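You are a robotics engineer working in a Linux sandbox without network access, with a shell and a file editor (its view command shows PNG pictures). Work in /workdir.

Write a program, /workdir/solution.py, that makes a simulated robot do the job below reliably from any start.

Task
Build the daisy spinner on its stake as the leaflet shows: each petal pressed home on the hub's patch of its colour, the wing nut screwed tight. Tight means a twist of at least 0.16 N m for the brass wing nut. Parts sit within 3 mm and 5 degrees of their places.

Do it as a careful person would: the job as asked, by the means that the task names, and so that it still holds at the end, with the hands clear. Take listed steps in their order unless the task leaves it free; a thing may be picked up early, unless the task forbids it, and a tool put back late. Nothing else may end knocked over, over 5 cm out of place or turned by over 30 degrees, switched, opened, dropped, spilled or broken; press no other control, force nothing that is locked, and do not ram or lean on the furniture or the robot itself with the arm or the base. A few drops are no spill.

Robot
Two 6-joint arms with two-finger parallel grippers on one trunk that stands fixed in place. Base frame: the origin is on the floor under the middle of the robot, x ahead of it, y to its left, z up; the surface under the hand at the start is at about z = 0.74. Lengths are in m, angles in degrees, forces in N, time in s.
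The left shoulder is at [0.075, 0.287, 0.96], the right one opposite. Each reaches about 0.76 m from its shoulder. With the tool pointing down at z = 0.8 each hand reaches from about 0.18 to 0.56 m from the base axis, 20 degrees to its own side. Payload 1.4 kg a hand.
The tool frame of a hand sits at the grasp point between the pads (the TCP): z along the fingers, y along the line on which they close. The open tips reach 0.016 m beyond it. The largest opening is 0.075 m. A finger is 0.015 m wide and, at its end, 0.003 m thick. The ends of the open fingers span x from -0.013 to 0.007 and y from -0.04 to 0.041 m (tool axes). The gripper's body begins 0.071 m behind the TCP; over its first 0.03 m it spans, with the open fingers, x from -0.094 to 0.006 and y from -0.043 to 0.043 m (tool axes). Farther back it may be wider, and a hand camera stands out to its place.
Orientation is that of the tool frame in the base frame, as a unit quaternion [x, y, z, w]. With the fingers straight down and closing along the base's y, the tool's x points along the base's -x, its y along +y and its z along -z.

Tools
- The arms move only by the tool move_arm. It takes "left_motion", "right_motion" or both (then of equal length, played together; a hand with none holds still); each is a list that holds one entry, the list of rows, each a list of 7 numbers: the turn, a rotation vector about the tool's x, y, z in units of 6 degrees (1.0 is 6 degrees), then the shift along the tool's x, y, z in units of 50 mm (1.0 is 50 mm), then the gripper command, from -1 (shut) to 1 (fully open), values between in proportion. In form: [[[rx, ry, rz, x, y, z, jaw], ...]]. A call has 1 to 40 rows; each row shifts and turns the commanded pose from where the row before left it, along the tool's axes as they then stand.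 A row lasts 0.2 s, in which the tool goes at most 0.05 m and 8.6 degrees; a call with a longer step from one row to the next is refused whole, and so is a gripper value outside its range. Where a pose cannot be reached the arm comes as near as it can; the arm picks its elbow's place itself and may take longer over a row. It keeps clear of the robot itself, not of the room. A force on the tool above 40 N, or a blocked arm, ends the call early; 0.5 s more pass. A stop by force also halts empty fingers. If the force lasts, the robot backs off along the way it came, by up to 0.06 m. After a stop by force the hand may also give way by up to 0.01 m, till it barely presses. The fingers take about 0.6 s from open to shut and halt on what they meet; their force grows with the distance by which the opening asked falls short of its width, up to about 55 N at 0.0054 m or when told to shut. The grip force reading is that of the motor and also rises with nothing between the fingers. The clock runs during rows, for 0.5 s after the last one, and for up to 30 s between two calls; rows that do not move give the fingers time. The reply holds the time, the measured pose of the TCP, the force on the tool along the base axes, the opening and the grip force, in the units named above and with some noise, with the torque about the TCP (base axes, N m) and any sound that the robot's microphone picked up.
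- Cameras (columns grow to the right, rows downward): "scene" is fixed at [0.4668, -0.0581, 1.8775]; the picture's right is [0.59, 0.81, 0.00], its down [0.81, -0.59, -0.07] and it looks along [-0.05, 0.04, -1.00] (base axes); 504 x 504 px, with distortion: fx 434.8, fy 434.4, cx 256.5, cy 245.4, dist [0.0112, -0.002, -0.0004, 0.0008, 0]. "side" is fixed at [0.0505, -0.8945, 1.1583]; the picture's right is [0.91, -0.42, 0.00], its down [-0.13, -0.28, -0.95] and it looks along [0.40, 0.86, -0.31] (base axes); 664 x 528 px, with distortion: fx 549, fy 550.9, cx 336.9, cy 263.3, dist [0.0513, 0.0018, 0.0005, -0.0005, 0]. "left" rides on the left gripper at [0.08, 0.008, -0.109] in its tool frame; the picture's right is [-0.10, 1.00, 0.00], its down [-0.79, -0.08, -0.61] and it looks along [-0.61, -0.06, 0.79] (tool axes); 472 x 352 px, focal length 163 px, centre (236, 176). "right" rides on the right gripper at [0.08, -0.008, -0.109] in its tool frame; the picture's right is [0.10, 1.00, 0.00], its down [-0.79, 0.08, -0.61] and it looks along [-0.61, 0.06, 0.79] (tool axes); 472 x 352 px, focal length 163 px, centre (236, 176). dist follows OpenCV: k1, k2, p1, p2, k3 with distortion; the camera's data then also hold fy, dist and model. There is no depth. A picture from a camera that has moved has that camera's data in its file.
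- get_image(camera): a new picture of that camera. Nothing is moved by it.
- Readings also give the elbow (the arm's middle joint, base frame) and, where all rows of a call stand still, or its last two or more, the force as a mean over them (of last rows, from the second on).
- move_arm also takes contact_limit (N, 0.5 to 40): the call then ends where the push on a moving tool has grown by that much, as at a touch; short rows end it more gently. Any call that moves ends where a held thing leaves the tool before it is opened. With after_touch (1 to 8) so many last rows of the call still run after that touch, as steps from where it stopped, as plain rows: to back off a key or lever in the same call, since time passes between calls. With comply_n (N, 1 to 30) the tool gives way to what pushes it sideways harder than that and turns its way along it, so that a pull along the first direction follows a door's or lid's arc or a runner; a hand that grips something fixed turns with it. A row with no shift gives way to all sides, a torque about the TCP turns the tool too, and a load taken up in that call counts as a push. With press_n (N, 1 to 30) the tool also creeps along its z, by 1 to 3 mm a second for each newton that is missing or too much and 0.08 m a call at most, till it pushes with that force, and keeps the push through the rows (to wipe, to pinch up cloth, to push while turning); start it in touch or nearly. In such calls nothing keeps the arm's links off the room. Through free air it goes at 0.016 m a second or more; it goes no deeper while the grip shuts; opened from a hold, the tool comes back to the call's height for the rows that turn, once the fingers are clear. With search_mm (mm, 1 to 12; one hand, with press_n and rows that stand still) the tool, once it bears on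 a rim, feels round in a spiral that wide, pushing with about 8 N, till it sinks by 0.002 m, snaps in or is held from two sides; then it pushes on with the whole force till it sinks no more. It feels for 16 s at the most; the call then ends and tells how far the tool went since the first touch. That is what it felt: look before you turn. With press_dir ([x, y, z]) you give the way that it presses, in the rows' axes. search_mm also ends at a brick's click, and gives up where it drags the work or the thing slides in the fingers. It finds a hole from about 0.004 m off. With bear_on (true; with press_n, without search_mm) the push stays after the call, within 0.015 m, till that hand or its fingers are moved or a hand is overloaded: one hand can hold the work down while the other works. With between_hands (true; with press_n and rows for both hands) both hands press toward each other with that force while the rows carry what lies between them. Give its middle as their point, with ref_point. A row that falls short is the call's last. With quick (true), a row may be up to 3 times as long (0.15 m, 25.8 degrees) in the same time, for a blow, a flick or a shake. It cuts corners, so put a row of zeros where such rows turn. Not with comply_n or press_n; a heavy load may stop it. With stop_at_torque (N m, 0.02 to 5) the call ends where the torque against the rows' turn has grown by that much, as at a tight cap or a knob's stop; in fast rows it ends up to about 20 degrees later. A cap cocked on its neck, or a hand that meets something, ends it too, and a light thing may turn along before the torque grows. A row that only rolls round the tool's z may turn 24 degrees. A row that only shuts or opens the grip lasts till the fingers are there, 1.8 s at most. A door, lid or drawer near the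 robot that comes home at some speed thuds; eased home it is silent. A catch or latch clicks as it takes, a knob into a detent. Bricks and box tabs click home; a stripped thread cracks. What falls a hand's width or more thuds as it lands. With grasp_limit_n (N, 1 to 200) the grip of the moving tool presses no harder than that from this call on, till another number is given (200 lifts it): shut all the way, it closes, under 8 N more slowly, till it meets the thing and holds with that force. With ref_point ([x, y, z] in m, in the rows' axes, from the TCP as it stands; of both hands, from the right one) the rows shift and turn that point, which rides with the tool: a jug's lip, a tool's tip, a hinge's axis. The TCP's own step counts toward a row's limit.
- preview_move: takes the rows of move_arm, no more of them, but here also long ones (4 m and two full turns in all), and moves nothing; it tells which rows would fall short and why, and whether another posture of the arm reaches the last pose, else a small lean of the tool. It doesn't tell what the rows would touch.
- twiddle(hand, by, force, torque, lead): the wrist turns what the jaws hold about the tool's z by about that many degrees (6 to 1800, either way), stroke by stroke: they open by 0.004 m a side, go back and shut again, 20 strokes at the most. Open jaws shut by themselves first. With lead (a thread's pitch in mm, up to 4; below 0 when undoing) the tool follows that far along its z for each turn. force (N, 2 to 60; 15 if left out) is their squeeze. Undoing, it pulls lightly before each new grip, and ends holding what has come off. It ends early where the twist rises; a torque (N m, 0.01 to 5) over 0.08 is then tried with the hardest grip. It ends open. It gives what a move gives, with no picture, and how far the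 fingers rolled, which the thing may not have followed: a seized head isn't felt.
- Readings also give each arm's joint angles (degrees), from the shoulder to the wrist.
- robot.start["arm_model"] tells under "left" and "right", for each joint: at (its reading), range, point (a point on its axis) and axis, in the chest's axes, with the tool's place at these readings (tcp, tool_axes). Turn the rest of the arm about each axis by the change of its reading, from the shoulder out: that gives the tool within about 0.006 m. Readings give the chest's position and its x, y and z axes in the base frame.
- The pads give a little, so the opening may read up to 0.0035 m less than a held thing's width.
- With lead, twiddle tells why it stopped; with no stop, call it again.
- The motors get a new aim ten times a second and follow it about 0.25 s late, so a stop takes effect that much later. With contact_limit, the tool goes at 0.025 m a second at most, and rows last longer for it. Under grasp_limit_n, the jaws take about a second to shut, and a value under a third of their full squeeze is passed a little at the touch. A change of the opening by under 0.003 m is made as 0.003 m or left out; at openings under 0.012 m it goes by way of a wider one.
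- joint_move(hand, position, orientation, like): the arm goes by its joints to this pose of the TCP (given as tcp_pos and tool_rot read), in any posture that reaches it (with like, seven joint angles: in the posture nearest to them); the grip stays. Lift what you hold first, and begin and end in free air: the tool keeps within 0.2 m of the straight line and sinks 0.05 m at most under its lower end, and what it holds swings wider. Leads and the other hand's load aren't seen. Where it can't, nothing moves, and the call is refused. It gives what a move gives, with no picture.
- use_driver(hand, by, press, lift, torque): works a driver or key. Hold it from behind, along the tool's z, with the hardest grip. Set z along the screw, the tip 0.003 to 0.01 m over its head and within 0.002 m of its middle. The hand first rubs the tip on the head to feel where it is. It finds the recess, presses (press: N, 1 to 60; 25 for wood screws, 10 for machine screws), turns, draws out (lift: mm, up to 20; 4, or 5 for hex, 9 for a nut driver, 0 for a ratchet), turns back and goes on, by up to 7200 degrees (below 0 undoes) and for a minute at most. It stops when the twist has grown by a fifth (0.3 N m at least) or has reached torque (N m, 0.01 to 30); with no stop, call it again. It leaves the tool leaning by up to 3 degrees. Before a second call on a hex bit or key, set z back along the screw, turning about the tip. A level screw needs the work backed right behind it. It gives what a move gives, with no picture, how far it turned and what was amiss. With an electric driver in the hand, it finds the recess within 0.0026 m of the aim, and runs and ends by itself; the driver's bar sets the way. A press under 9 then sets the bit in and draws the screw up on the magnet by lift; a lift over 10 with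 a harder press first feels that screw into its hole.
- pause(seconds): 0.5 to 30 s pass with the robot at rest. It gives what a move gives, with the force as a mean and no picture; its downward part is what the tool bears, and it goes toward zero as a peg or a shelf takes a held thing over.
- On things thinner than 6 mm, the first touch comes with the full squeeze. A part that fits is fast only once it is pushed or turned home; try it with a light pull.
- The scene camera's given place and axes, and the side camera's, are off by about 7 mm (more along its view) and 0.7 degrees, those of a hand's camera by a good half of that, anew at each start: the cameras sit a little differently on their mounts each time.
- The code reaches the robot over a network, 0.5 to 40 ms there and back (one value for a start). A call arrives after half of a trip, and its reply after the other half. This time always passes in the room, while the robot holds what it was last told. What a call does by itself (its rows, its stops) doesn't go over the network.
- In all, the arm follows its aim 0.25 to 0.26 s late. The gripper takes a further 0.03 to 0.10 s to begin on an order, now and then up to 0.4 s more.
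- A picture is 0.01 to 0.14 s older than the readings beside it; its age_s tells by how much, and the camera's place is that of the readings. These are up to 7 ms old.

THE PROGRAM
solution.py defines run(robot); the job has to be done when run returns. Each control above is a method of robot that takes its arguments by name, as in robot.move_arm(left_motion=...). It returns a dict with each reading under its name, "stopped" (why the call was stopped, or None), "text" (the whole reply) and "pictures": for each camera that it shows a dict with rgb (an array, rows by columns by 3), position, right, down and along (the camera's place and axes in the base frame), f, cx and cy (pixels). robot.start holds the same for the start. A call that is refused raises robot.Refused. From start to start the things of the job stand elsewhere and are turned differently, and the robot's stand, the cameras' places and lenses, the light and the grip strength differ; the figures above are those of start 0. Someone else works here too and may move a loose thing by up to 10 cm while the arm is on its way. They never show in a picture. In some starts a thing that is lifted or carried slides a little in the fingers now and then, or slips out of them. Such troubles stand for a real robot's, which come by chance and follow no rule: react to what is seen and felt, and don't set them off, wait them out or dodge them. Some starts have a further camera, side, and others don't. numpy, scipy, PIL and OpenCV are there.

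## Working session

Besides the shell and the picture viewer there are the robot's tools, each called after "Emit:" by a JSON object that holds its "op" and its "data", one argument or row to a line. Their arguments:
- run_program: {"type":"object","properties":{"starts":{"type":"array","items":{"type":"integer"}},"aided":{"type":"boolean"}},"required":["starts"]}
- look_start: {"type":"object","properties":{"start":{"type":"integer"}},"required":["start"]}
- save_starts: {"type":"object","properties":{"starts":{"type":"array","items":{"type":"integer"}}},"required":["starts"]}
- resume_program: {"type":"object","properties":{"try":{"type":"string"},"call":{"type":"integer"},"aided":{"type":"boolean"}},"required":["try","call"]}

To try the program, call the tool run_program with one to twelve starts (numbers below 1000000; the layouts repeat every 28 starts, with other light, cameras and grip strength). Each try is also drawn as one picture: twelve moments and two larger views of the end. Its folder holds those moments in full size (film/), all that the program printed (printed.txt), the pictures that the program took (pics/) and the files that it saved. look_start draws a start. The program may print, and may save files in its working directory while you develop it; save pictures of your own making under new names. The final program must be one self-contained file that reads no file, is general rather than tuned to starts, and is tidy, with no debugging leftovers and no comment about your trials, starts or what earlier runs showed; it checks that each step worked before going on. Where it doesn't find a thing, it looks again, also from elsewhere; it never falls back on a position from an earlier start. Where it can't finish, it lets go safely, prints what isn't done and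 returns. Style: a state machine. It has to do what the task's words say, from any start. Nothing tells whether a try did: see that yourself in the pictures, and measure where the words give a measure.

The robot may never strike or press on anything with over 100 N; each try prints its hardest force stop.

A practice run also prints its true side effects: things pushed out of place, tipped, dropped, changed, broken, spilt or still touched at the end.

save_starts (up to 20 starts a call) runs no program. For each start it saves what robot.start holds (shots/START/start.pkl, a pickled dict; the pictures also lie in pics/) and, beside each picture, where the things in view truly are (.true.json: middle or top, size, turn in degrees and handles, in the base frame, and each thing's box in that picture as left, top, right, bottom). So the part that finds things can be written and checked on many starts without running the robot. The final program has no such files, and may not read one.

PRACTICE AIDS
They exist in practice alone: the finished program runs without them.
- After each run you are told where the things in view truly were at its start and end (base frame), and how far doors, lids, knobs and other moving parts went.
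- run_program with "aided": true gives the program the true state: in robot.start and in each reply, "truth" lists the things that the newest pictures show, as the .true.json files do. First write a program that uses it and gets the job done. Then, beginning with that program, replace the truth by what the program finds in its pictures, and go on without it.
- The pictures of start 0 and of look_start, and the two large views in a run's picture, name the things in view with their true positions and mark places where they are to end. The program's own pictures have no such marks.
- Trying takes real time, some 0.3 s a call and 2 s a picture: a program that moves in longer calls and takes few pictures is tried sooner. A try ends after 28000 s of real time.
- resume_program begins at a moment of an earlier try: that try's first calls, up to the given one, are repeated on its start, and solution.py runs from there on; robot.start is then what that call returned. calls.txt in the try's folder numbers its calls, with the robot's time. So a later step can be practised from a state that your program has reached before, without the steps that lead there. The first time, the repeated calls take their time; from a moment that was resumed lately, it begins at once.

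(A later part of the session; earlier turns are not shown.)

```bash
cd /workdir; cat src/f_arm.py src/h_scene.py
```

```text
# ---------------------------------------------------------------- the arms

STIFFNESS = np.array([80.0, 80, 80, 10, 10, 10])
STICKING = np.radians([0.22, 0.75, 0.45, 0.35, 0.35, 0.35])
WIDEST = 0.075
MOUNTS = {'left': untwist(np.array([-0.4965, -0.5473, 1.6016, 0.08, 0.0079, -0.1092])),
          'right': untwist(np.array([-0.5335, -0.4837, 1.4155, 0.08, -0.0079, -0.1088]))}
# joint offsets, shift of the arm's foot, play in the turret
USUAL_ERROR = np.r_[np.zeros(9), 0.12 * DEG]
ERROR_SPREAD = np.r_[np.radians([1.0, 0.7, 0.7, 3, 3, 3]), 0.015, 0.015, 0.012, 0.08 * DEG]


class Setback(Exception):
    """A step did not go as planned."""


class Arm:
    """One arm. Poses are true ones: the readings' errors are learnt from the hand's camera."""

    def __init__(self, robot, side):
        self.robot, self.side = robot, side
        self.error, self.mount, self.sightings = USUAL_ERROR.copy(), MOUNTS[side], []
        self.table_colour, self.stretch = None, 0.0
        self.slack, self.bias, self.lead = 0.0, np.zeros(6), np.zeros(6)
        self.joints, self.snaps = None, 0
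        self.take(robot.start)
        self.command, self.opening = self.read_pose, WIDEST

    def take(self, reply):
        side = self.side
        self.reply = reply
        self.snaps += 'snap' in str(reply.get('heard', ''))
        self.read_pose = pose(Rotation.from_quat(reply[side + '_tool_rot']).as_matrix(), reply[side + '_tcp_pos'])
        self.width = reply[side + '_gripper_width']
        self.force = np.array(reply.get(side + '_mean force', reply[side + '_wrist_force']))
        self.moment = np.array(reply[side + '_moment'])
        angles, k = np.radians(reply[side + '_joint angles']), SIDES[side]
        q = np.array([-k * angles[0], angles[1], angles[3] - 90 * DEG, angles[4],
                      k * (angles[5] - 90 * DEG), -k * angles[6]])
        weights = np.r_[[1.0] * 3, [4.0] * 3]
        miss = twist(inv(forward(side, q)) @ self.read_pose) * weights
        J = jacobian(side, q) * weights[:, None]
        q += np.linalg.solve(J.T @ J + np.eye(6), J.T @ miss)
        if self.joints is not None:
            self.slack = float(np.clip(self.slack + (q[0] - self.joints[0]) / max(self.error[9], 0.03 * DEG), -1, 1))
        self.joints = q

    def true_pose(self, q, slack, error=None):
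        error = self.error if error is None else error
        q = q + error[:6]
        q[0] -= slack * error[9]
        return shift(*error[6:9]) @ forward(self.side, q)

    @property
    def pose(self):
        return self.true_pose(self.joints, self.slack)

    def solve(self, T):
        """The joint readings at which the tool truly is at T."""
        return inverse(self.side, shift(*-self.error[6:9]) @ T) - self.error[:6]

    def room(self, q):
        """How far the joints are from their nearest limit. The elbow must stay bent, as it reads and as it truly is."""
        spare = (LONGEST_SPAN - span_of(q) - self.stretch * np.cos(q[..., 0])) * DEG / (1.5 * MM)
        return np.nan_to_num(np.minimum(np.minimum(q - LOW, HIGH - q).min(-1), spare), nan=-1.0)

    def distance(self, points):
        """How far points are from the turret's axis."""
        return np.linalg.norm(points[..., :2] - TURRET[:2] * (1, SIDES[self.side]), axis=-1)

    def reaches(self, T, spare=0.0):
        return self.room(self.solve(T)) > spare * DEG

    # seeing

    def look(self):
        data = self.robot.get_image(camera=self.side)['pictures'][self.side]
        blockers = [(hand_shape_seen(self.width), inv(self.mount))]
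        picture = Picture(data, self.pose @ self.mount, blockers, self.table_colour)
        picture.joints, picture.slack = self.joints, self.slack
        return picture

    def find_mount(self):
        """Finds where the camera sits on the hand, from the outline of the fingers."""
        picture = self.look()
        picture.blockers = []
        shape, expected = fingers_shape(self.width), self.pose @ self.mount @ inv(MOUNTS[self.side])
        T, _ = fit(shape, expected, [picture], leeway(0.3, 0.3, 4, 4), COARSE + FINE)
        self.mount = inv(T) @ picture.pose
        return likeness(shape, T, picture)[0]

    def learn(self, picture, seen, firmness, truly):
        """Corrects the readings' errors by a thing that was seen at one pose and is known to be at another."""
        doubt = np.linalg.inv(firmness) + np.linalg.inv(leeway(0.15, 0.12, 0.4, 0.4))
        weights = np.linalg.inv(np.linalg.cholesky(doubt))
        self.sightings.append((picture.joints, picture.slack, self.mount @ inv(picture.pose) @ seen, inv(truly), weights))

        def misses(error):
            return np.array([w @ twist(back @ self.true_pose(q, slack, error) @ held)
                             for q, slack, held, back, w in self.sightings])

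        for _ in range(3):
            now = misses(self.error)
            J = np.stack([(misses(self.error + 1e-3 * step) - now) / 1e-3 for step in np.diag(ERROR_SPREAD)], 2)
            trust = 1 / np.sqrt(1 + np.sum(now ** 2, 1) / 24) if len(now) > 3 else np.ones(len(now))
            J, now = (J * trust[:, None, None]).reshape(-1, 10), (now * trust[:, None]).ravel()
            off = (self.error - USUAL_ERROR) / ERROR_SPREAD
            self.error = self.error - ERROR_SPREAD * np.linalg.solve(J.T @ J + np.eye(10), J.T @ now + off)
        self.stretch = max(0.0, (forward(self.side, HOME) - forward(self.side, HOME + self.error[:6]))[0, 3])

    # moving

    def rows(self, commands):
        rows, at = [], self.command
        for T in commands:
            distance, angle = gap(at, T)
            count = max(1, math.ceil(max(distance / 0.048, angle / (8.3 * DEG))))
            for step in [between(at, T, (i + 1) / count) for i in range(count)]:
                move = twist(inv(at) @ step)
                rows.append([float(v) for v in np.r_[move[:3] / (6 * DEG), move[3:] / 0.05, 2 * self.opening / WIDEST - 1]])
                at = step
        return rows

    def play(self, commands, **options):
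        """Sends commanded poses, one to a row."""
        rows = self.rows(commands)
        self.command = commands[-1]
        for first in range(0, len(rows), 40):
            reply = self.robot.move_arm(**{self.side + '_motion': [rows[first:first + 40]]}, **options)
            self.take(reply)
            if reply['stopped'] or 'out of reach' in reply['text']:
                self.command, self.lead = self.read_pose, np.zeros(6)
                raise Setback(f"the {self.side} arm was stopped: {reply['stopped'] or 'out of reach'}")

    def commands(self, way, force=None, torque=None):
        """The commands that take the soft, sticking joints along a way while the tool pushes."""
        commands, at = [], self.joints.copy()
        at[0] -= self.slack * self.error[9]
        for q in way:
            going = abs(q - at) > 0.03 * DEG
            self.lead = np.where(going, np.sign(q - at) * (STICKING + np.eye(6)[0] * self.error[9]), self.lead)
            at = np.where(going, q, at)
            aim = q + self.lead + self.bias
            if force is not None:
                R = self.true_pose(q, 0)[:3, :3]
                wrench = np.r_[R.T @ (np.zeros(3) if torque is None else torque), R.T @ force]
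                aim = aim + jacobian(self.side, q + self.error[:6]).T @ wrench / STIFFNESS
            commands.append(forward(self.side, np.clip(aim, LOW - 2.5 * DEG, HIGH + 2.5 * DEG)))
        return commands

    def follow(self, way, free=True, **options):
        """Goes along a list of joint readings; in free air it learns how the joints hang."""
        self.play(self.commands(list(way) + [way[-1]]), **options)
        if free:
            wanted = way[-1] + np.eye(6)[0] * self.slack * self.error[9]
            self.bias = np.clip(self.bias + 0.4 * np.clip(wanted - self.joints, -0.6 * DEG, 0.6 * DEG), -2 * DEG, 2 * DEG)

    def line(self, T, pace, start=None):
        """The joint readings along a straight line, at this pace in m/s."""
        start = self.pose if start is None else start
        distance, angle = gap(start, T)
        count = max(1, math.ceil(max(distance, 0.2 * angle) / (0.2 * pace)))
        way = [self.solve(between(start, T, (i + 1) / count)) for i in range(count)]
        if self.room(np.array(way)).min() < min(-1.5 * DEG, self.room(self.joints) - 0.5 * DEG):
            raise Setback(f'the {self.side} arm cannot reach along that line')
        return way

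    def move(self, T, pace=0.1, free=True):
        self.follow(self.line(T, pace), free)

    def settle(self, T, within=0.6 * MM):
        """Goes to a pose in free air, and tries again while the joints stick short of it."""
        for _ in range(4):
            self.move(T, 0.04)
            if np.linalg.norm((apply(self.pose, TIP * Z) - apply(T, TIP * Z)) * (1, 1, 0.4)) < within:
                break

    def push(self, poses, force):
        """Pushes with a force while it goes through some poses, one to a row."""
        self.play(self.commands([self.solve(T) for T in poses], force))

    def arc(self, goal, start=None):
        """The joint readings of an even swing of all joints."""
        start = self.joints if start is None else start
        count = max(1, math.ceil(abs(goal - start) @ (0.45, 0.4, 0.3, 0.2, 0.2, 0.15) / 0.055),
                    math.ceil(abs(goal - start).max() / (7 * DEG)))
        return [start + (goal - start) * (i + 1) / count for i in range(count)]

    def allowed(self, way):
        """Whether the robot will go this way, as far as its own body is concerned."""
        rows = self.rows([forward(self.side, q) for q in way])[:40]
        return 'fall short' not in self.robot.preview_move(**{self.side + '_motion': [rows]})['text']

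    def grip(self, opening, force=None):
        """Moves the fingers. A part that shifts between them may halt them once."""
        self.opening = float(np.clip(opening, 0, WIDEST))
        options = {} if force is None else {'grasp_limit_n': force}
        try:
            self.play([self.command], **options)
        except Setback:
            self.play([self.command], **options)


def hand_shape_seen(opening):
    """What the hand's camera sees of the hand."""
    shape = Shape()
    for side in (-1, 1):
        shape.loft(*finger_sections(side, opening))
    return shape.box(-95, 8, -46, 46, -101, -61).drum(36, -200, -101, 8, (-44, 0)).done()


# --------------------------------------------------------- what lies where

RACKS = ('first rack', 'second rack')
STAND = 'stake in its cradle'
LOOSE = ('hub', *PATCHES, *RACKS, 'centre', 'nut')
GRID_STEP = 0.005
GRID = np.stack(np.meshgrid(np.arange(0.12, 0.82, GRID_STEP), np.arange(-0.62, 0.62, GRID_STEP), TABLE + 0.012,
                            indexing='ij'), 3)[:, :, 0]
# The point of each thing around which its colours are densest, the width of that spot (mm), and those colours.
SPOTS = {STAND: ((-90, 0, 15), 30, ('green', 'pine')), 'hub': ((0, 0, 12), 22, ('white',)),
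         'centre': ((0, 0, 12), 14, ('brown',)), 'nut': ((0, 0, 11), 8, ('brass',)),
         **dict.fromkeys(RACKS, ((0, 0, 7), 35, ('wood',))), **{colour: ((72, 0, 7), 14, (colour,)) for colour in PATCHES}}
SEEN, WELL_SEEN = 0.4, 0.62


def flat(x, y, yaw):
    return pose(rot(Z * yaw), (x, y, 0))


def spot_of(name, T):
    return apply(T, np.array(SPOTS[name][0]) * MM)


def postures(name, spot):
    """The ways in which a thing may lie with its coloured spot over a point of the table."""
    if name == 'nut':
        lies = [(90, range(0, 360, 15)), (0, range(0, 180, 15))]
    elif name in PATCHES:
        lies = [(roll, range(0, 360, 12)) for roll in (-13, -60, 30)]
    elif name in RACKS:
        lies = [(0, np.sign(spot[1]) * np.arange(9, 172, 9))]
    else:
        lies = [(0, {'centre': [0], 'hub': range(0, 360, 15), STAND: range(-88, 89, 4)}[name])]
    poses = []
    for roll, yaws in lies:
        T = set_down(name, turn(X, roll * DEG))
        poses += [flat(*spot[:2], yaw * DEG) @ shift(*-spot_of(name, T)[:2]) @ T for yaw in yaws]
    return poses


def distinct(guesses, count):
    """The best of some scored poses, leaving out those that are close to a better one."""
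    kept = []
    for _, T in sorted(guesses, key=lambda guess: -guess[0]):
        if len(kept) < count and all(gap(T, other)[0] > 0.02 or gap(T, other)[1] > 35 * DEG for other in kept):
            kept.append(T)
    return kept


class Scene:
    """Where the things are. The frame is the base's, as far as the cradle's first sighting tells."""

    def __init__(self):
        self.places, self.off_table = {'robot': np.eye(4)}, None

    def without(self, *names):
        return {name: T for name, T in self.places.items() if name not in names}

    def shapes(self, *without):
        return [(SHAPES[name], T) for name, T in self.without(*without).items()]

    def near(self, name, point, within):
        """The other things that come this near to a point."""
        return [other for other, T in self.without(name, 'robot').items()
                if np.linalg.norm(apply(T, SHAPES[other].middle) - point) < within + SHAPES[other].radius]

    def fronts(self, name, T):
        """The things that could hide a part of a thing."""
        others = self.near(name, apply(T, SHAPES[name].middle), SHAPES[name].radius + 0.03)
        others = [other for other in others if other not in RACKS and (name != STAND or other not in ('stake', 'cradle'))]
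        return [(SHAPES[other], self.places[other]) for other in ['robot', *others]]

    def masks(self, name):
        """The things that could hide a thing or pass for it, short of those that it may lie on."""
        kinds = {'robot', 'leaflet', 'hub'} | (set() if name == STAND else {'stake'})
        if name in ('centre', 'nut'):
            kinds |= {*PATCHES, *RACKS, 'centre'} | ({'cradle'} if name == 'nut' else set())
        elif name in RACKS:
            kinds |= {*PATCHES, *RACKS}
        return [(SHAPES[other], T) for other, T in self.without(name).items() if other in kinds]

    def colour_spots(self, name, pictures, count):
        """The places on the table where some pictures show most of a thing's colours."""
        _, width, paints = SPOTS[name]
        width *= MM / GRID_STEP
        sums, seen = [0] * len(paints), 0
        for picture in pictures:
            covered = cv2.dilate(silhouette(picture, picture.outlines(self.masks(name)), (0, 0), picture.size), np.ones((3, 3)))
            pixels = picture.project(GRID.reshape(-1, 3)).reshape(*GRID.shape[:2], 2)
            inside = ((pixels > 0) & (pixels < picture.size - 1)).all(2)
            weight = inside * (sample(covered, pixels, cv2.INTER_NEAREST) == 0) * picture.detail(GRID) ** 2
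            sums = [total + weight * sample(picture.share(paint), pixels) for total, paint in zip(sums, paints)]
            seen = seen + weight
        density = np.prod([cv2.GaussianBlur(total / (seen + 1e-9), (0, 0), width) for total in sums], axis=0)
        peaks = np.flatnonzero((density == ndimage.maximum_filter(density, 2 * int(1.5 * width) + 1))
                               & (density > 0.02 ** len(paints)))
        return GRID.reshape(-1, 3)[peaks[np.argsort(-density.flat[peaks])][:count]]

    def witnesses(self, points, pictures, count):
        """The pictures that show some points best."""
        merits = [picture.shows(points, self.shapes(*LOOSE, 'stake', 'cradle')).mean() ** 2 * picture.detail(points).mean()
                  for picture in pictures]
        return [pictures[k] for k in np.argsort(merits)[::-1][:count] if merits[k] > 0]

    def raised(self, name, T, eye):
        """A pose moved toward the eye till the thing no longer dips into a rack."""
        relief = Relief({other: self.places[other] for other in RACKS if other in self.places and name not in RACKS})
        sight = eye - apply(T, SHAPES[name].middle)
        return shift(*sight / sight[2] * max(0.0, np.quantile(relief.dips(apply(T, cloud_of(name))), 0.85))) @ T

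    def likeness(self, name, T, pictures):
        """How well some pictures bear out a pose, and the largest part of the outline that one of them could show."""
        scores, parts = np.array([likeness(SHAPES[name], T, picture, self.fronts(name, T)) for picture in pictures]).T
        return float(scores @ parts / (parts.sum() + 0.05)), float(parts.max())

    def on_table(self, name, T):
        """Whether a thing that was measured at T rests on the table alone."""
        rest, middle = at_rest(name, T), SHAPES[name].middle
        racks = Relief({rack: self.places[rack] for rack in RACKS if rack in self.places})
        return (apply(T, middle)[2] - apply(rest, middle)[2] < 0.009 and gap(T, rest)[1] < 14 * DEG
                and np.mean(racks.dips(apply(rest, cloud_of(name))) > 0.002) < 0.05)

    def refine(self, name, T, picture):
        """Fits a thing to a picture, taking it to lie on the table where it seems to."""
        shape, fronts, reaches = SHAPES[name], self.fronts(name, T), COARSE[1:] + FINE
        about, close = shift(*shape.middle), picture.detail(apply(T, shape.middle)) > 450
        if name not in (*RACKS, STAND):
            T = fit(shape, T, [picture], leeway(12, 12, 12, 8 if close else 1, about @ pose(T[:3, :3].T)), reaches, fronts)[0]
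            rest, reaches = at_rest(name, T), FINE
            if not self.on_table(name, T):
                return T
            T = shift(z=(apply(T, shape.middle) - apply(rest, shape.middle))[2]) @ rest
        tilt, height = {STAND: (0.05, 0.2), **dict.fromkeys(RACKS, (0.3, 1.5))}.get(name, (3, 1))
        return fit(shape, T, [picture], leeway(tilt, 10, 20, height, about @ pose(T[:3, :3].T)), reaches, fronts)[0]

    def find(self, name, pictures, spots):
        """The best score and pose of a thing whose coloured spot is near one of some points."""
        guesses = []
        for spot in spots:
            for picture in self.witnesses(ring(SHAPES[name].radius / 2, 0, 6) + spot, pictures, 1):
                found = search(SHAPES[name], postures(name, spot), picture, max(0.025, 2 * MM * SPOTS[name][1]), self.masks(name))
                guesses += [(score + (rank == 0), self.raised(name, T, picture.pose[:3, 3])) for rank, (score, T) in enumerate(found[:6])]
        return max((self.weigh(name, T, pictures) for T in distinct(guesses, 3 + len(spots))), key=lambda option: option[0], default=(0.0, None))

    def weigh(self, name, guess, pictures):
        """The score of a guess and its pose, once it is fitted to each of the pictures that show it best."""
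        T, total, scores, parts = guess, 1e-9, [0.0], [0.05]
        for picture in self.witnesses(apply(guess, SHAPES[name].hull[::5]), pictures, 3):
            fitted = self.refine(name, T, picture)
            score, part = likeness(SHAPES[name], fitted, picture, self.fronts(name, fitted))
            scores.append(score)
            parts.append(part)
            total += part * score ** 4
            T = between(T, fitted, part * score ** 4 / total)
        score = np.average(scores, weights=parts) * min(1, max(parts) / 0.4)
        if name != STAND and 'stake' in self.places:
            score *= 1 - np.mean(SHAPES['stake'].distance(apply(inv(self.places['stake']) @ T, cloud_of(name))) < 0.004)
        return float(score), T

    def in_view(self, name, pictures):
        """Whether a thing's last place is well in view."""
        T = self.places[name]
        points = apply(T, SHAPES[name].hull[::5])
        return any(picture.shows(points, self.fronts(name, T)).mean() > 0.6 and picture.detail(points).mean() > 300
                   for picture in pictures)

    def update(self, name, pictures, thorough=False):
        """Finds a thing in some pictures, at its last place or else anywhere; forgets it if it has gone."""
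        options = [(0.0, None)]
        if name in self.places:
            T = self.places[name]
            for picture in self.witnesses(apply(T, SHAPES[name].hull[::5]), pictures, 1):
                options += [self.weigh(name, moved, pictures)
                            for _, moved in search(SHAPES[name], [T], picture, 0.02, self.masks(name))]
            if thorough or options[-1][0] < WELL_SEEN:
                options.append(self.find(name, pictures, [spot_of(name, T)]))
        if max(score for score, _ in options) < WELL_SEEN:
            options.append(self.find(name, pictures, self.colour_spots(name, pictures, 3)))
        score, T = max(options, key=lambda option: option[0])
        if score >= SEEN:
            self.places[name] = at_rest(name, T) if name in RACKS or self.on_table(name, T) else T
        else:
            self.places.pop(name, None)
        return score

    def find_stand(self, pictures):
        """Finds the stake in its cradle and the leaflet behind it."""
        score, T = self.find(STAND, pictures, self.colour_spots(STAND, pictures, 3))
        if score >= SEEN:
            self.places['stake'] = self.places['cradle'] = T
            shape, T = SHAPES['leaflet'], T @ shift(0.17)
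            for radius in (0.2, 0.05):
                guesses = [T @ turn(Z, yaw * DEG) for yaw in range(-9, 10, 3)]
                T = (search(shape, guesses, pictures[0], radius, self.masks('leaflet')) or [(0, T)])[0][1]
            self.places['leaflet'] = fit(shape, T, pictures, leeway(0.05, 5, 30, 0.2), COARSE)[0]
        return score

    def find_table(self, picture):
        """Marks the cells of the map that show neither the bare table top nor a known thing on it."""
        known = silhouette(picture, picture.outlines(self.shapes('robot', 'leaflet')), (0, 0), picture.size)
        bare = cv2.morphologyEx((picture.share('table') > 0.5).astype(np.uint8), cv2.MORPH_OPEN, np.ones((5, 5)))
        top = cv2.morphologyEx(bare | cv2.dilate(known, np.ones((5, 5))), cv2.MORPH_CLOSE, np.ones((7, 7)))
        pieces = ndimage.label(top)[0]
        top = np.pad(pieces == np.bincount(pieces[pieces > 0]).argmax(), 1).astype(np.uint8)
        pixels = picture.project(np.column_stack([CELL_PLACES.reshape(-1, 2), np.full(CELLS.prod(), TABLE)]))
        self.off_table = sample(cv2.erode(top, np.ones((7, 7))), pixels.reshape(*CELLS, 2) + 1, cv2.INTER_NEAREST) == 0

    def survey(self, names, pictures):
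        """Finds those things anew that are missing or should be in view."""
        for name in names:
            if name not in self.places or self.in_view(name, pictures):
                self.update(name, pictures)

    def bare(self, points, picture, fronts):
        """Whether nothing unknown lies on these points of the table; else notes that something does."""
        points = points[picture.shows(points, self.shapes() + fronts)]
        covered = points[sample(picture.share('vivid'), picture.project(points)[None])[0] > 0.5] if len(points) else []
        if len(covered) > 10:
            self.places['something'] = shift(*covered.mean(0))
        return len(covered) <= 10
```

```bash
cd /workdir; cat src/g_plan.py
```

```text
# ------------------------------------------------------------ room to move

CELL, CORNER, CELLS = 0.002, np.array([-0.1, -0.8]), np.array([550, 800])
# For each grade of room, the clearance (mm) of fingers and load to the side and below, and that of the palm.
GRADES = ((0, 0, 4), (2, 0.5, 8), (4, 1, 14), (14, 16, 22))
TIGHT, FAIR, AMPLE, PASSING = range(4)
HOVER = 0.05
# The hand camera's place in the tool's frame, and the way in which it has a clear view.
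EYE, SIGHT = np.array([0.08, 0, -0.109]), np.array([-0.25, 0, 0.968])
CELL_PLACES = CORNER + CELL * (np.moveaxis(np.indices(CELLS), 0, 2) + 0.5)


def top_view(shape, T):
    """The height of a shape's top over the cells of the map (0 beside it), and the cells that this tile takes."""
    def span(corners):
        cells = (apply(T, corners)[:, :2] - CORNER) / CELL
        return np.clip([cells.min(0) - 1, cells.max(0) + 2], 0, CELLS).astype(int)

    first, last = span(shape.hull)
    tile = np.zeros(last - first, np.float32)
    for planes, corners in zip(shape.pieces, shape.corners):
        (i0, j0), (i1, j1) = span(corners)
        normals = planes[:, :3] @ T[:3, :3].T
        heights = planes[:, 3] + normals @ T[:3, 3] + 0.7 * MM - CELL_PLACES[i0:i1, j0:j1] @ normals[:, :2].T
        heights /= normals[:, 2] + 1e-9
        up = normals[:, 2] + 1e-9 > 0
        top, bottom = heights[..., up].min(2), heights[..., ~up].max(2)
        part = tile[i0 - first[0]:i1 - first[0], j0 - first[1]:j1 - first[1]]
        np.maximum(part, np.where(top >= bottom, top, 0), out=part)
    return tile, np.s_[first[0]:last[0], first[1]:last[1]]


@functools.lru_cache(64)
def tile_of(name, place):
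    return top_view(SHAPES[name], np.frombuffer(place).reshape(4, 4))


@functools.lru_cache(None)
def cloud_of(name):
    return SHAPES[name].cloud(5)


@functools.lru_cache(None)
def hand_clouds(*openings):
    """Points on the fingers, which move between these openings (mm), and on the palm."""
    stretches = [(opening, np.s_[:2], 3.5) for opening in set(openings)]
    stretches += [(opening, np.s_[1:4], 7) for opening in set(openings)] + [(max(openings), np.s_[3:], 11)]
    fingers = [Shape().loft(*finger_sections(side, opening * MM)[levels]).done().cloud(spacing)
               for opening, levels, spacing in stretches for side in (-1, 1)]
    return np.vstack(fingers), palm_shape(max(openings) * MM).cloud(16)


class Relief:
    """The heights of the table and the things on it, each also widened by some margins."""

    def __init__(self, places, fence=None, floor=TABLE):
        heights = np.full(CELLS, floor, np.float32)
        if fence is not None:
            heights[fence] += 0.025
        for name, T in places.items():
            tile, cells = tile_of(name, T.tobytes())
            np.maximum(heights[cells], tile, out=heights[cells])
        self.widened = {0: heights}
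        for step in range(1, 12):
            heights = cv2.dilate(heights, cv2.getStructuringElement(cv2.MORPH_CROSS if step % 2 == 0 else cv2.MORPH_RECT, (3, 3)))
            if any(2 * step in (grade[0], grade[2]) for grade in GRADES):
                self.widened[2 * step] = heights

    def dips(self, points):
        """How deep each point lies under the relief."""
        i, j = np.clip(((points[:, :2] - CORNER) / CELL).astype(int), 0, CELLS - 1).T
        return self.widened[0][i, j] - points[:, 2]

    def depths(self, poses, points, margins):
        """How deep the points dip into the relief at each pose, for each (side, below) margin in mm."""
        depths = np.empty((len(poses), len(margins)))
        for first in range(0, len(poses), 200):
            T = poses[first:first + 200].astype(np.float32)
            x, y, z = np.moveaxis(T[:, :3, :3] @ points.T.astype(np.float32) + T[:, :3, 3:], 1, 0)
            i, j = (np.clip(((v - np.float32(CORNER[k])) / np.float32(CELL)).astype(np.int32), 0, CELLS[k] - 1)
                    for k, v in enumerate((x, y)))
            cells = i * np.int32(CELLS[1]) + j
            for k, (side, below) in enumerate(margins):
                depths[first:first + 200, k] = (self.widened[side].ravel()[cells] - z).max(1) + below * MM
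        return depths

    def lack(self, poses, openings, grades, load=None):
        """How much room the hand lacks at each pose for each grade; below 0 it has that room."""
        fingers, palm = hand_clouds(*(round(opening / MM) for opening in openings))
        fingers = fingers if load is None else np.vstack([fingers, load])
        return np.maximum(self.depths(poses, fingers, [GRADES[g][:2] for g in grades]),
                          self.depths(poses, palm, [GRADES[g][2:] * 2 for g in grades]))


ROBOT_ALONE = Relief({'robot': np.eye(4)}, floor=0.0)


def covers(upper, lower, places):
    """Whether one thing lies or hangs over another."""
    (a, a_cells), (b, b_cells) = (tile_of(name, places[name].tobytes()) for name in (upper, lower))
    shared = [(max(p.start, q.start), min(p.stop, q.stop)) for p, q in zip(a_cells, b_cells)]
    if any(start >= stop for start, stop in shared):
        return False
    a, b = (tile[tuple(slice(start - c.start, stop - c.start) for (start, stop), c in zip(shared, cells))]
            for tile, cells in ((a, a_cells), (b, b_cells)))
    both = (a > 0) & (b > 0)
    return bool(both.sum() > 12 and np.mean(a[both] - b[both]) > 0)


def strain(arm, poses):
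    """What it costs to reach poses and to hover over them: nothing with room in all joints, endless out of reach."""
    least = np.minimum(arm.room(arm.solve(poses)), arm.room(arm.solve(shift(z=HOVER) @ poses)) + 2 * DEG) / DEG
    return np.where(least > 3, 4 * np.exp((3 - least) / 3.5), np.inf)


def effort(arm, relief, poses, openings):
    """What it costs to bring the hand to each of these poses from above."""
    costs = strain(arm, poses)
    near = np.isfinite(costs)
    short = relief.lack(poses[near], openings, (TIGHT, FAIR, AMPLE)) > 0
    costs[near] += np.where(short[:, 0], np.inf, 3.0 * short[:, 1] + short[:, 2])
    # The robot keeps the hand off its own body by the readings, not by where the hand truly is.
    near = np.isfinite(costs) & (poses[:, 0, 3] + np.minimum(0, poses[:, 0, :3] @ EYE) < 0.25)
    as_read = np.array([forward(arm.side, q) for q in arm.solve(poses[near])]).reshape(-1, 4, 4)
    costs[near] += np.where(ROBOT_ALONE.lack(as_read, openings, (FAIR,))[:, 0] > 0, np.inf, 0)
    return costs


def raised(side, q, up, back):
    """The joints with the tool higher and nearer to the turret, and the wrist bent as before."""
    q = q.copy()
    goal = forward(side, q)[:3, 3] + (-back * math.cos(q[0]), -back * math.sin(q[0]), up)
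    for _ in range(4):
        T = forward(side, q)
        J = T[:3, :3] @ jacobian(side, q)[3:, 1:3]
        q[1:3] += np.linalg.solve(J.T @ J + 1e-4 * np.eye(2), J.T @ (goal - T[:3, 3]))
        q[1:3] = np.clip(q[1:3], LOW[1:3] + 3 * DEG, HIGH[1:3] - 3 * DEG)
    return q


def ways(arm, relief, goal, load=None):
    """Ways from where the arm stands to a posture that touch nothing, the shortest and roomiest first."""
    start, found = arm.joints, []
    lifts = ((0, 0), (0.03, 0), (0.07, 0.01), (0.12, 0.04), (0.06, -0.05), (0.18, 0))
    for first, second in [(a, b) for a in lifts for b in lifts if a == b or (0, 0) in (a, b)]:
        stops = [start, raised(arm.side, start, *first), raised(arm.side, goal, *second), goal]
        way = [q for a, b in zip(stops, stops[1:]) if abs(a - b).max() > 1e-3 for q in arm.arc(b, a)] or [goal]
        steps = np.array([start] + way)
        samples = np.vstack([steps[:-1] + s * np.diff(steps, axis=0) for s in (0.25, 0.5, 0.75, 1)])
        lack = relief.lack(np.array([arm.true_pose(q, 0) for q in samples]), (arm.width, arm.opening), (TIGHT, PASSING), load)
        ends = relief.lack(np.array([arm.pose, arm.true_pose(goal, 0)]), (arm.width, arm.opening), (TIGHT, PASSING), load)
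        if lack[:, 0].max() <= max(0, ends[0, 0]):
            found.append((len(way) + 60 * np.maximum(lack[:, 1], 0).sum() + 1500 * max(0, lack[:, 1].max() - max(0, *ends[:, 1])), way))
            if lack[:, 1].max() <= 0 and first == second:
                break
    return [way for _, way in sorted(found, key=lambda option: option[0])]


# ------------------------------------------------------- grips and regrips

def tool_pose(yaw, pitch, tips=(0, 0, 0)):
    """The tool's pose with its fingertips at a point. With no yaw and a positive pitch they lean ahead, along x."""
    return pose(rot(Z * yaw) @ rot(-Y * pitch) @ np.diag([-1.0, 1, -1]), tips) @ shift(-0.7 * MM, 0, -TIP)


def outward(arm, point):
    """The heading from the arm's turret to a point."""
    return heading(point - TURRET * (1, SIDES[arm.side], 1))


def leaning(arm, point, lean, yaw, pitch=0, roll=0):
    """The tool's axes, turned by some degrees from upright and then leant so that the fingers point away from the turret."""
    return (rot(Z * outward(arm, point)) @ rot(-Y * lean * DEG) @ rot(Z * yaw * DEG) @ rot(X * roll * DEG)
            @ tool_pose(0, pitch * DEG)[:3, :3])


@dataclass
class Grip:
    """A way to hold a part: the tool's pose in the part's frame, and the opening (m) before and after shutting."""
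    pose: np.ndarray
    opening: float
    width: float
    force: float
    cost: float
    for_building: bool = False
    on_table: bool = False

    @property
    def release(self):
        return min(self.opening - 0.001, self.width + 0.0085)


PETAL_AT_REST = -13 * DEG
BAR = np.array([0.011, 0, 0.00575])


@functools.lru_cache(None)
def grips_for(name):
    grips = []

    def add(T, opening, width, *rest, **flags):
        fingers, palm = (SHAPES[name].distance(apply(T, cloud)).min() for cloud in hand_clouds(opening))
        if fingers > 1 * MM and palm > 5 * MM:
            grips.append(Grip(T, opening * MM, width * MM, *rest, **flags))

    def tool(yaw, pitch, *tips):
        return tool_pose(yaw * DEG, pitch * DEG, np.array(tips) * MM)

    if name == 'nut':
        for yaw in (90, 270):
            for pitch in range(-130, 131, 10):
                lean = min(abs(abs(pitch) - 90), 45) * DEG
                add(tool(yaw, pitch, 0, 0, 17) @ shift(z=(7 - 5.3 * math.sin(lean)) / math.cos(lean) * MM), 58, 45.2, 20, 0.5)
        for yaw in (0, 180):
            for pitch in (-27, -15, 0, 12, 24, 36):
                add(tool(yaw, pitch, 0, 0, 4 + abs(pitch) / 24), 31, 16.5, 30, (pitch / 25) ** 2, pitch > -20)
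                for side in (0, 180):
                    behind = 5 * math.tan((22 - pitch) * DEG) * math.cos(yaw * DEG)
                    add(turn(Z, side * DEG) @ turn(X, -90 * DEG) @ tool(yaw, pitch, -behind, -9, -4.5), 38, 15, 20, 4 + (pitch / 25) ** 2)
    elif name in PATCHES:
        for yaw in (0, 180):
            for pitch in (-25, -12, 0, 12, 24, 36, 44, 50):
                for x, opening, cost in ((1, 28, 0), (1, 22, 1.5), (13, 28, 0.3), (24, 28, 0.5), (24, 22, 2), (11, 42, 1)):
                    add(tool(yaw, pitch, x, 0, 5 + abs(pitch) / 46), opening, 13.3, 200, cost + (pitch / 35) ** 2, x == 1 and -20 < pitch < 40)
                for x in (76, 86):
                    flat = inv(set_down(name, turn(X, PETAL_AT_REST))) @ shift(z=TABLE)
                    add(flat @ tool(yaw, pitch, x, 1.6, 1 + 6 * abs(math.sin(pitch * DEG))), 60, 45, 12, 9 + (pitch / 35) ** 2, on_table=True)
    else:
        for yaw in range(0, 360, 30):
            for pitch in (-25, -15, 0, 14, 28, 40, 48):
                if name == 'hub':
                    add(tool(yaw, pitch, 0, 0, 16 + abs(pitch) / 40), 31, 23, 30, (pitch / 30) ** 2 + (0.5 if yaw % 60 else 0), -20 < pitch < 45)
                else:
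                    for opening, cost in ((70, 0), (64, 1.5)):
                        add(tool(yaw, pitch, 0, 0, 4 + abs(pitch) / 40), opening, 53.5, 30, cost + (pitch / 35) ** 2, -20 < pitch < 45)
    return grips


def kind_of(name):
    return 'petal' if name in PATCHES else name


def set_down(name, T):
    """A pose raised or lowered till the thing stands on the table."""
    return shift(z=TABLE - apply(T, SHAPES[name].hull)[:, 2].min()) @ T


def at_rest(name, T):
    """The pose of a thing that lies on the bare table about as it does at T."""
    if name == 'nut' and T[2, 2] < 0.7:
        R = frame(T[:3, 2] * (1, 1, 0), T[:3, 0])[:3, :3]
    else:
        R = rot(Z * heading(T[:3, 0])) @ rot(X * (PETAL_AT_REST if name in PATCHES else 0))
    middle = SHAPES[name].middle
    return set_down(name, pose(R, apply(T, middle) - R @ middle))


@functools.lru_cache(None)
def rests_for(name):
    """How a part can rest on the table, about the origin, and from which poses it settles into that (with a cost)."""
    def resting(axis, *angles):
        poses = [set_down(name, turn(axis, angle * DEG) @ shift(-SHAPES[name].middle[0])) for angle, _ in angles]
        return poses[0], [(T, cost) for T, (_, cost) in zip(poses, angles)]

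    if name == 'nut':
        return [resting(X, (0, 0), (10, 0.5), (-10, 0.5), (19, 1.5), (-19, 1.5), (27, 3), (-27, 3)), resting(X, (90, 1))]
    return [resting(X, (-13, 0), (0, 0.3)) if name in PATCHES else resting(X, (0, 0))]


def about(point, R):
    return shift(*point) @ pose(R) @ shift(*-point)


def stances(name, T, relief, skews=(0,)):
    """The poses into which the shutting fingers can turn a part that lies at T, with a cost and whether that is sure."""
    if name == 'nut' and abs(T[2, 2]) < 0.7:
        return [(frame(T[:3, 2] * (1, 1, 0), np.cross(Z, T[:3, 2]) * np.sign(T[2, 1] + 1e-9), T[:3, 3]), 0.0, True)]
    if name not in PATCHES:
        return [(T, 0.0, True)]
    roll, options = math.atan2(T[2, 1], T[2, 2]) / DEG, []
    for skew in skews:
        swept = np.array([about(apply(T, BAR), rot(Z * part * skew * DEG)) @ T for part in (0, 0.33, 0.67, 1)])
        depths = relief.depths(swept, cloud_of(name), ((0, 0),))[:, 0]
        if depths.max() > max(0, depths[0]) + 2 * MM:
            continue
        most = 14 if skew else 21
        for to in sorted({np.clip(roll, -most, most), -most, -7, 0, 11, most}, key=lambda to: abs(to - roll)):
            rise = max(0.0, 0.0137 * abs(math.sin(to * DEG)) - 0.004)
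            options.append((shift(z=rise) @ swept[-1] @ about(BAR, rot(X * (to - roll) * DEG)),
                            min(abs(to - roll), 40) / 13 + (to / 16) ** 2 + abs(skew) / 10, abs(to - roll) < 25 and not skew))
    return options


def repeats(arm, poses, failed):
    """What it costs to try poses of the tool that are like some that failed."""
    apart = [np.linalg.norm((poses - tool)[..., :3, :] * (1, 1, 1, 15), axis=(-2, -1)) for who, tool in failed if who is arm]
    return sum((8 * np.exp(-distance / 0.4) for distance in apart), np.zeros(poses.shape[:-2]))


REGRIP = 6.0
PUSHES = np.arange(0, 0.095, 0.01)
# The lean and the yaw (degrees) with which the shut fingers may push.
SLANTS = [(lean, yaw) for lean in (-25, -12, 0, 15, 30, 42, 52, 58) for yaw in (0, -45, 45, -90, 90)]
ROUGH_TILTS = np.radians([(0, 0, 0), (-45, 0, 0), (-25, 0, 0), (-13, 0, 0), (25, 0, 0), (48, 0, 0), (0, 15, 0), (0, -15, 0)])


def shoves(name, T):
    """The points at which a part may be pushed, the directions, and how each of them moves it step by step.

    A petal that is pushed at its bar swings about the place where its blade rests.
    """
    if name in PATCHES:
        pivot, aside = apply(T, 0.08 * X), unit(np.cross(Z, T[:3, 0]))
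        options = [(apply(T, (x, 0, 0.006)), -sense * aside, [about(pivot, rot(Z * sense * length / 0.07)) for length in PUSHES])
                   for x in (0, 0.014, 0.026) for sense in (1, -1)]
    else:
        options = [(apply(T, 0.009 * Z), direction, [shift(*length * direction) for length in PUSHES]) for direction in ring(1, 0)]
    return [np.array(column) for column in zip(*options)]


class Route:
    """The cheapest way to bring a part to one of its goals, if need be by setting it down to take it anew."""

    def __init__(self, name, arms, places, off_table=None, goals=(), goal_places=None, failed=()):
        self.name, self.arms, self.grips, self.failed = name, arms, grips_for(name), failed
        self.places, self.off_table, self.goals = places, off_table, goals
        self.relief, self.goal_relief = Relief(places), goal_places and Relief(goal_places)
        self.rests = None

    def efforts(self, arm, relief, poses, grips, letting_go=False):
        """The cost of each grip on the part at each pose."""
        costs = np.empty((len(poses), len(grips)))
        for opening, width in {(grip.opening, grip.width) for grip in grips}:
            k = [i for i, grip in enumerate(grips) if (grip.opening, grip.width) == (opening, width)]
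            tools = np.asarray(poses)[:, None] @ np.array([grips[i].pose for i in k])
            openings = (grips[k[0]].release, width) if letting_go else (opening, width + 0.004)
            costs[:, k] = effort(arm, relief, tools.reshape(-1, 4, 4), openings).reshape(len(poses), -1)
            costs[:, k] += repeats(arm, tools, self.failed)
        return costs

    def building(self, arm, grips):
        """The cost of building the part in with each grip, at each goal."""
        costs = self.efforts(arm, self.goal_relief, [T for T, _ in self.goals], grips, letting_go=True)
        return costs + np.array([[cost] for _, cost in self.goals]) + [0 if grip.for_building else np.inf for grip in grips]

    def find_rests(self):
        """Finds the free places to set the part down, and the cost of going on from each."""
        if self.rests is not None:
            return
        self.spot_relief = Relief({**self.places, 'rotor': self.places['stake']}, self.off_table)
        rests, drops, spots = [], [], free_spots(self.spot_relief)
        for rest, options in rests_for(self.name):
            frames = np.array([pose(rot(Z * yaw * DEG), (x, y, 0)) for x, y in spots for yaw in range(0, 360, 30)])
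            crowded = self.spot_relief.depths(shift(z=0.002) @ frames @ rest, cloud_of(self.name), ((8, 0), (14, 0))) > 0
            for place, near in zip(frames[~crowded[:, 0]], crowded[~crowded[:, 0], 1]):
                drops += [(place @ T, cost + near, len(rests)) for T, cost in options]
                rests.append(place @ rest)
        if not rests:
            raise Setback(f'there is no free place to set down the {self.name}')
        self.rests = np.array(rests)
        self.drops, self.drop_costs, self.drop_rests = (np.array(column) for column in zip(*drops))
        self.puts = {arm: self.efforts(arm, self.spot_relief, self.drops, self.grips) + self.drop_costs[:, None] for arm in self.arms}
        first = np.unique(self.drop_rests, return_index=True)[1]
        takes = {arm: self.puts[arm][first] + [grip.cost for grip in self.grips] for arm in self.arms}
        builds = {arm: self.building(arm, self.grips).min(0) for arm in self.arms}
        self.values = np.full(len(rests), np.inf)
        for _ in range(3):
            onward = {arm: np.minimum(builds[arm], self.relaying(arm)) for arm in self.arms}
            self.values = np.min([(takes[arm] + onward[arm]).min(1) for arm in self.arms], axis=0)
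        self.values = np.minimum(self.values, 10 * REGRIP)

    def relaying(self, arm):
        """The cost of going on with each grip by way of setting the part down."""
        return REGRIP + (self.puts[arm] + self.values[self.drop_rests, None]).min(0)

    def takes(self, T, options):
        """The cost of taking a part that lies at T, for each arm, each of its stances and each grip."""
        poses = np.array([stance for stance, _, _ in options])
        costs = np.array([self.efforts(arm, self.relief, poses, self.grips) for arm in self.arms])
        costs += np.array([[cost] for _, cost, _ in options]) + [grip.cost for grip in self.grips]
        if self.name in PATCHES:
            own, lies_flat = Relief({self.name: T}), gap(T, at_rest(self.name, T))[1] < 3 * DEG
            for k, grip in enumerate(self.grips):
                fingers = hand_clouds(round(grip.opening / MM))[0]
                costs[:, own.depths(poses @ grip.pose, fingers, ((0, 0),))[:, 0] > 0, k] = np.inf
                if grip.on_table:
                    costs[:, [not lies_flat or gap(stance, T)[1] > 1 * DEG for stance in poses], k] = np.inf
        return costs

    def can_take(self, T):
        return bool(np.isfinite(self.takes(T, stances(self.name, T, self.relief))).any())

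    def best_take(self, T, aside):
        """The cost of the whole route, and the arm, grip and stance with which to take the part."""
        best = (np.inf, None, None, None)
        for skews in [(0,), (20, -20, 38, -38)][:1 + (self.name in PATCHES)]:
            options = stances(self.name, T, self.relief, skews)
            if best[0] < 2.5 * REGRIP or not options:
                break
            takes = self.takes(T, options)
            onward = np.array([self.building(arm, self.grips).min(0) for arm in self.arms])[:, None]
            onward = onward + [[0 if sure and not aside else np.inf] for _, _, sure in options]
            if np.isfinite(takes).any() and (takes + onward).min() > takes.min() + REGRIP:
                self.find_rests()
                onward = np.minimum(onward, [[self.relaying(arm)] for arm in self.arms])
            costs = takes + onward
            arm, stance, grip = np.unravel_index(costs.argmin(), costs.shape)
            if costs.min() < best[0]:
                best = (float(costs.min()), self.arms[arm], self.grips[grip], options[stance][0])
        return best

    def pushers(self, arm, T, points, directions, moves):
        """The poses of the shut fingers for each shove, each slant of the hand and each step, and the slants' costs."""
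        fingers = hand_clouds(0)[0]
        tools = np.array([pose(leaning(arm, points[0], *slant)) @ shift(z=-TIP) for slant in SLANTS])
        tools[:, 2, 3] += [TABLE + 0.002 - apply(tool, fingers)[:, 2].min() for tool in tools]
        backs = np.array([[shift(*(point - back * direction)[:2]) for back in np.arange(0.075, 0, -0.003)]
                          for point, direction in zip(points, directions)])
        poses = backs[:, None] @ tools[:, None]
        touching = Relief({self.name: T}).depths(poses.reshape(-1, 4, 4), fingers[fingers[:, 2] > -0.04], ((4, 0),)) > 0
        last = np.maximum(touching.reshape(poses.shape[:3]).argmax(2) - 1, 0)
        poses = np.take_along_axis(poses, last[..., None, None, None], 2).repeat(len(PUSHES), 2)
        poses[..., :3, 3] += (np.einsum('ksij,kj->ksi', moves[..., :3, :3], points) + moves[..., :3, 3] - points[:, None])[:, None]
        return poses, np.where(last > 0, [(lean / 45) ** 2 + abs(yaw) / 180 for lean, yaw in SLANTS], np.inf)

    def awkwardness(self, poses):
        """How far some poses of the part lie out of the band in which the arms work well."""
        farness = np.min([arm.distance(poses[..., :3, 3]) for arm in self.arms], 0)
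        return np.maximum(0, farness - 0.55) + np.maximum(0, 0.27 - poses[..., 0, 3])

    def best_push(self, T):
        """The cost of pushing the part to where it is better to take, the arm, its poses, and how the part is moved."""
        points, directions, moves = shoves(self.name, T)
        fenced, best = Relief(self.places, self.off_table), (np.inf, None, None, None)
        dips = fenced.depths((moves @ T).reshape(-1, 4, 4), cloud_of(self.name), ((0, -2.5), (8, -2.5))).reshape(*moves.shape[:2], 2)
        caught = np.maximum.accumulate(dips[..., 0] > np.maximum(0, dips[0, 0, 0] + 0.0025 - PUSHES / 5), 1)
        values = np.where(caught, np.inf, 25 * PUSHES + 0.4 * np.cumsum(dips[..., 1] > 0, 1))
        values[:, :2] = values[:, 4::2] = np.inf
        free = np.isfinite(values)
        if not free.any():
            return best
        ends = moves[free] @ at_rest(self.name, T)
        takes = [(self.efforts(arm, self.relief, ends, self.grips) + [grip.cost for grip in self.grips]).min(1) for arm in self.arms]
        nearer = np.where(self.awkwardness(ends) < self.awkwardness(T) - 0.01, 12 + 100 * self.awkwardness(ends), np.inf)
        values[free] += np.min([*takes, nearer], 0)
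        for arm in self.arms:
            poses, costs = self.pushers(arm, T, points, directions, moves)
            efforts = effort(arm, self.relief, poses.reshape(-1, 4, 4), (0,)).reshape(poses.shape[:3])
            costs = (costs + repeats(arm, poses[:, :, 0], self.failed))[..., None] + values[:, None] + np.maximum.accumulate(efforts, 2)
            shove, slant, step = np.unravel_index(costs.argmin(), costs.shape)
            if costs.min() < best[0]:
                best = (float(costs.min()), arm, poses[shove, slant, :step + 1], moves[shove, step])
        return best

    def rough_drops(self):
        """Slanted and raised poses from which the part falls into each rest: the poses, their costs and their rests."""
        middle = SHAPES[self.name].middle
        drops = [(shift(z=lift) @ set_down(self.name, rest @ about(middle, rot(tilt))),
                  3 + np.linalg.norm(tilt) / (15 * DEG) + lift / 0.004, k)
                 for k, rest in enumerate(self.rests) for tilt in ROUGH_TILTS for lift in (0, 0.006)]
        return (np.array(column) for column in zip(*drops))

    def best_put(self, arm, grip, aside):
        """The pose to bring the held part to and, unless it is built in there, the pose that it will come to rest in."""
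        def relay(drops, costs, rests):
            costs = costs + self.efforts(arm, self.spot_relief, drops, [grip])[:, 0]
            k = (costs + self.values[rests]).argmin()
            return REGRIP + costs[k] + self.values[rests[k]], drops[k], self.rests[rests[k]]

        goals = np.array([T for T, _ in self.goals])
        builds = self.building(arm, [grip])[:, 0] + (np.inf if aside else 0)
        options = [(builds.min(), goals[builds.argmin()], None)]
        if builds.min() > REGRIP:
            self.find_rests()
            options.append(relay(self.drops, self.drop_costs, self.drop_rests))
            if min(option[0] for option in options) > self.values.min() + 3 * REGRIP:
                options.append(relay(*self.rough_drops()))
        cost, drop, rest = min(options, key=lambda option: option[0])
        if not np.isfinite(cost):
            raise Setback(f'the {self.name} cannot be put anywhere with this grip')
        return drop, rest


def free_spots(relief, count=48):
    """Well spread places on the table with the most room around them."""
    x, y = np.moveaxis(CELL_PLACES, 2, 0)
    bare = (relief.widened[0] <= TABLE + 1e-4) & (x > 0.19)
    around = np.minimum(cv2.distanceTransform(bare.astype(np.uint8), cv2.DIST_L2, 5) * CELL, 0.05)
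    merit = np.where((around > 0.024) & (x < 0.62) & (abs(y) < 0.52), around - 0.15 * np.hypot(x - 0.36, y), -np.inf)
    spots = []
    while len(spots) < count and np.isfinite(merit.max()):
        k = np.unravel_index(merit.argmax(), merit.shape)
        spots.append((x[k], y[k]))
        merit[np.hypot(x - x[k], y - y[k]) < 0.04] = -np.inf
    return spots
```

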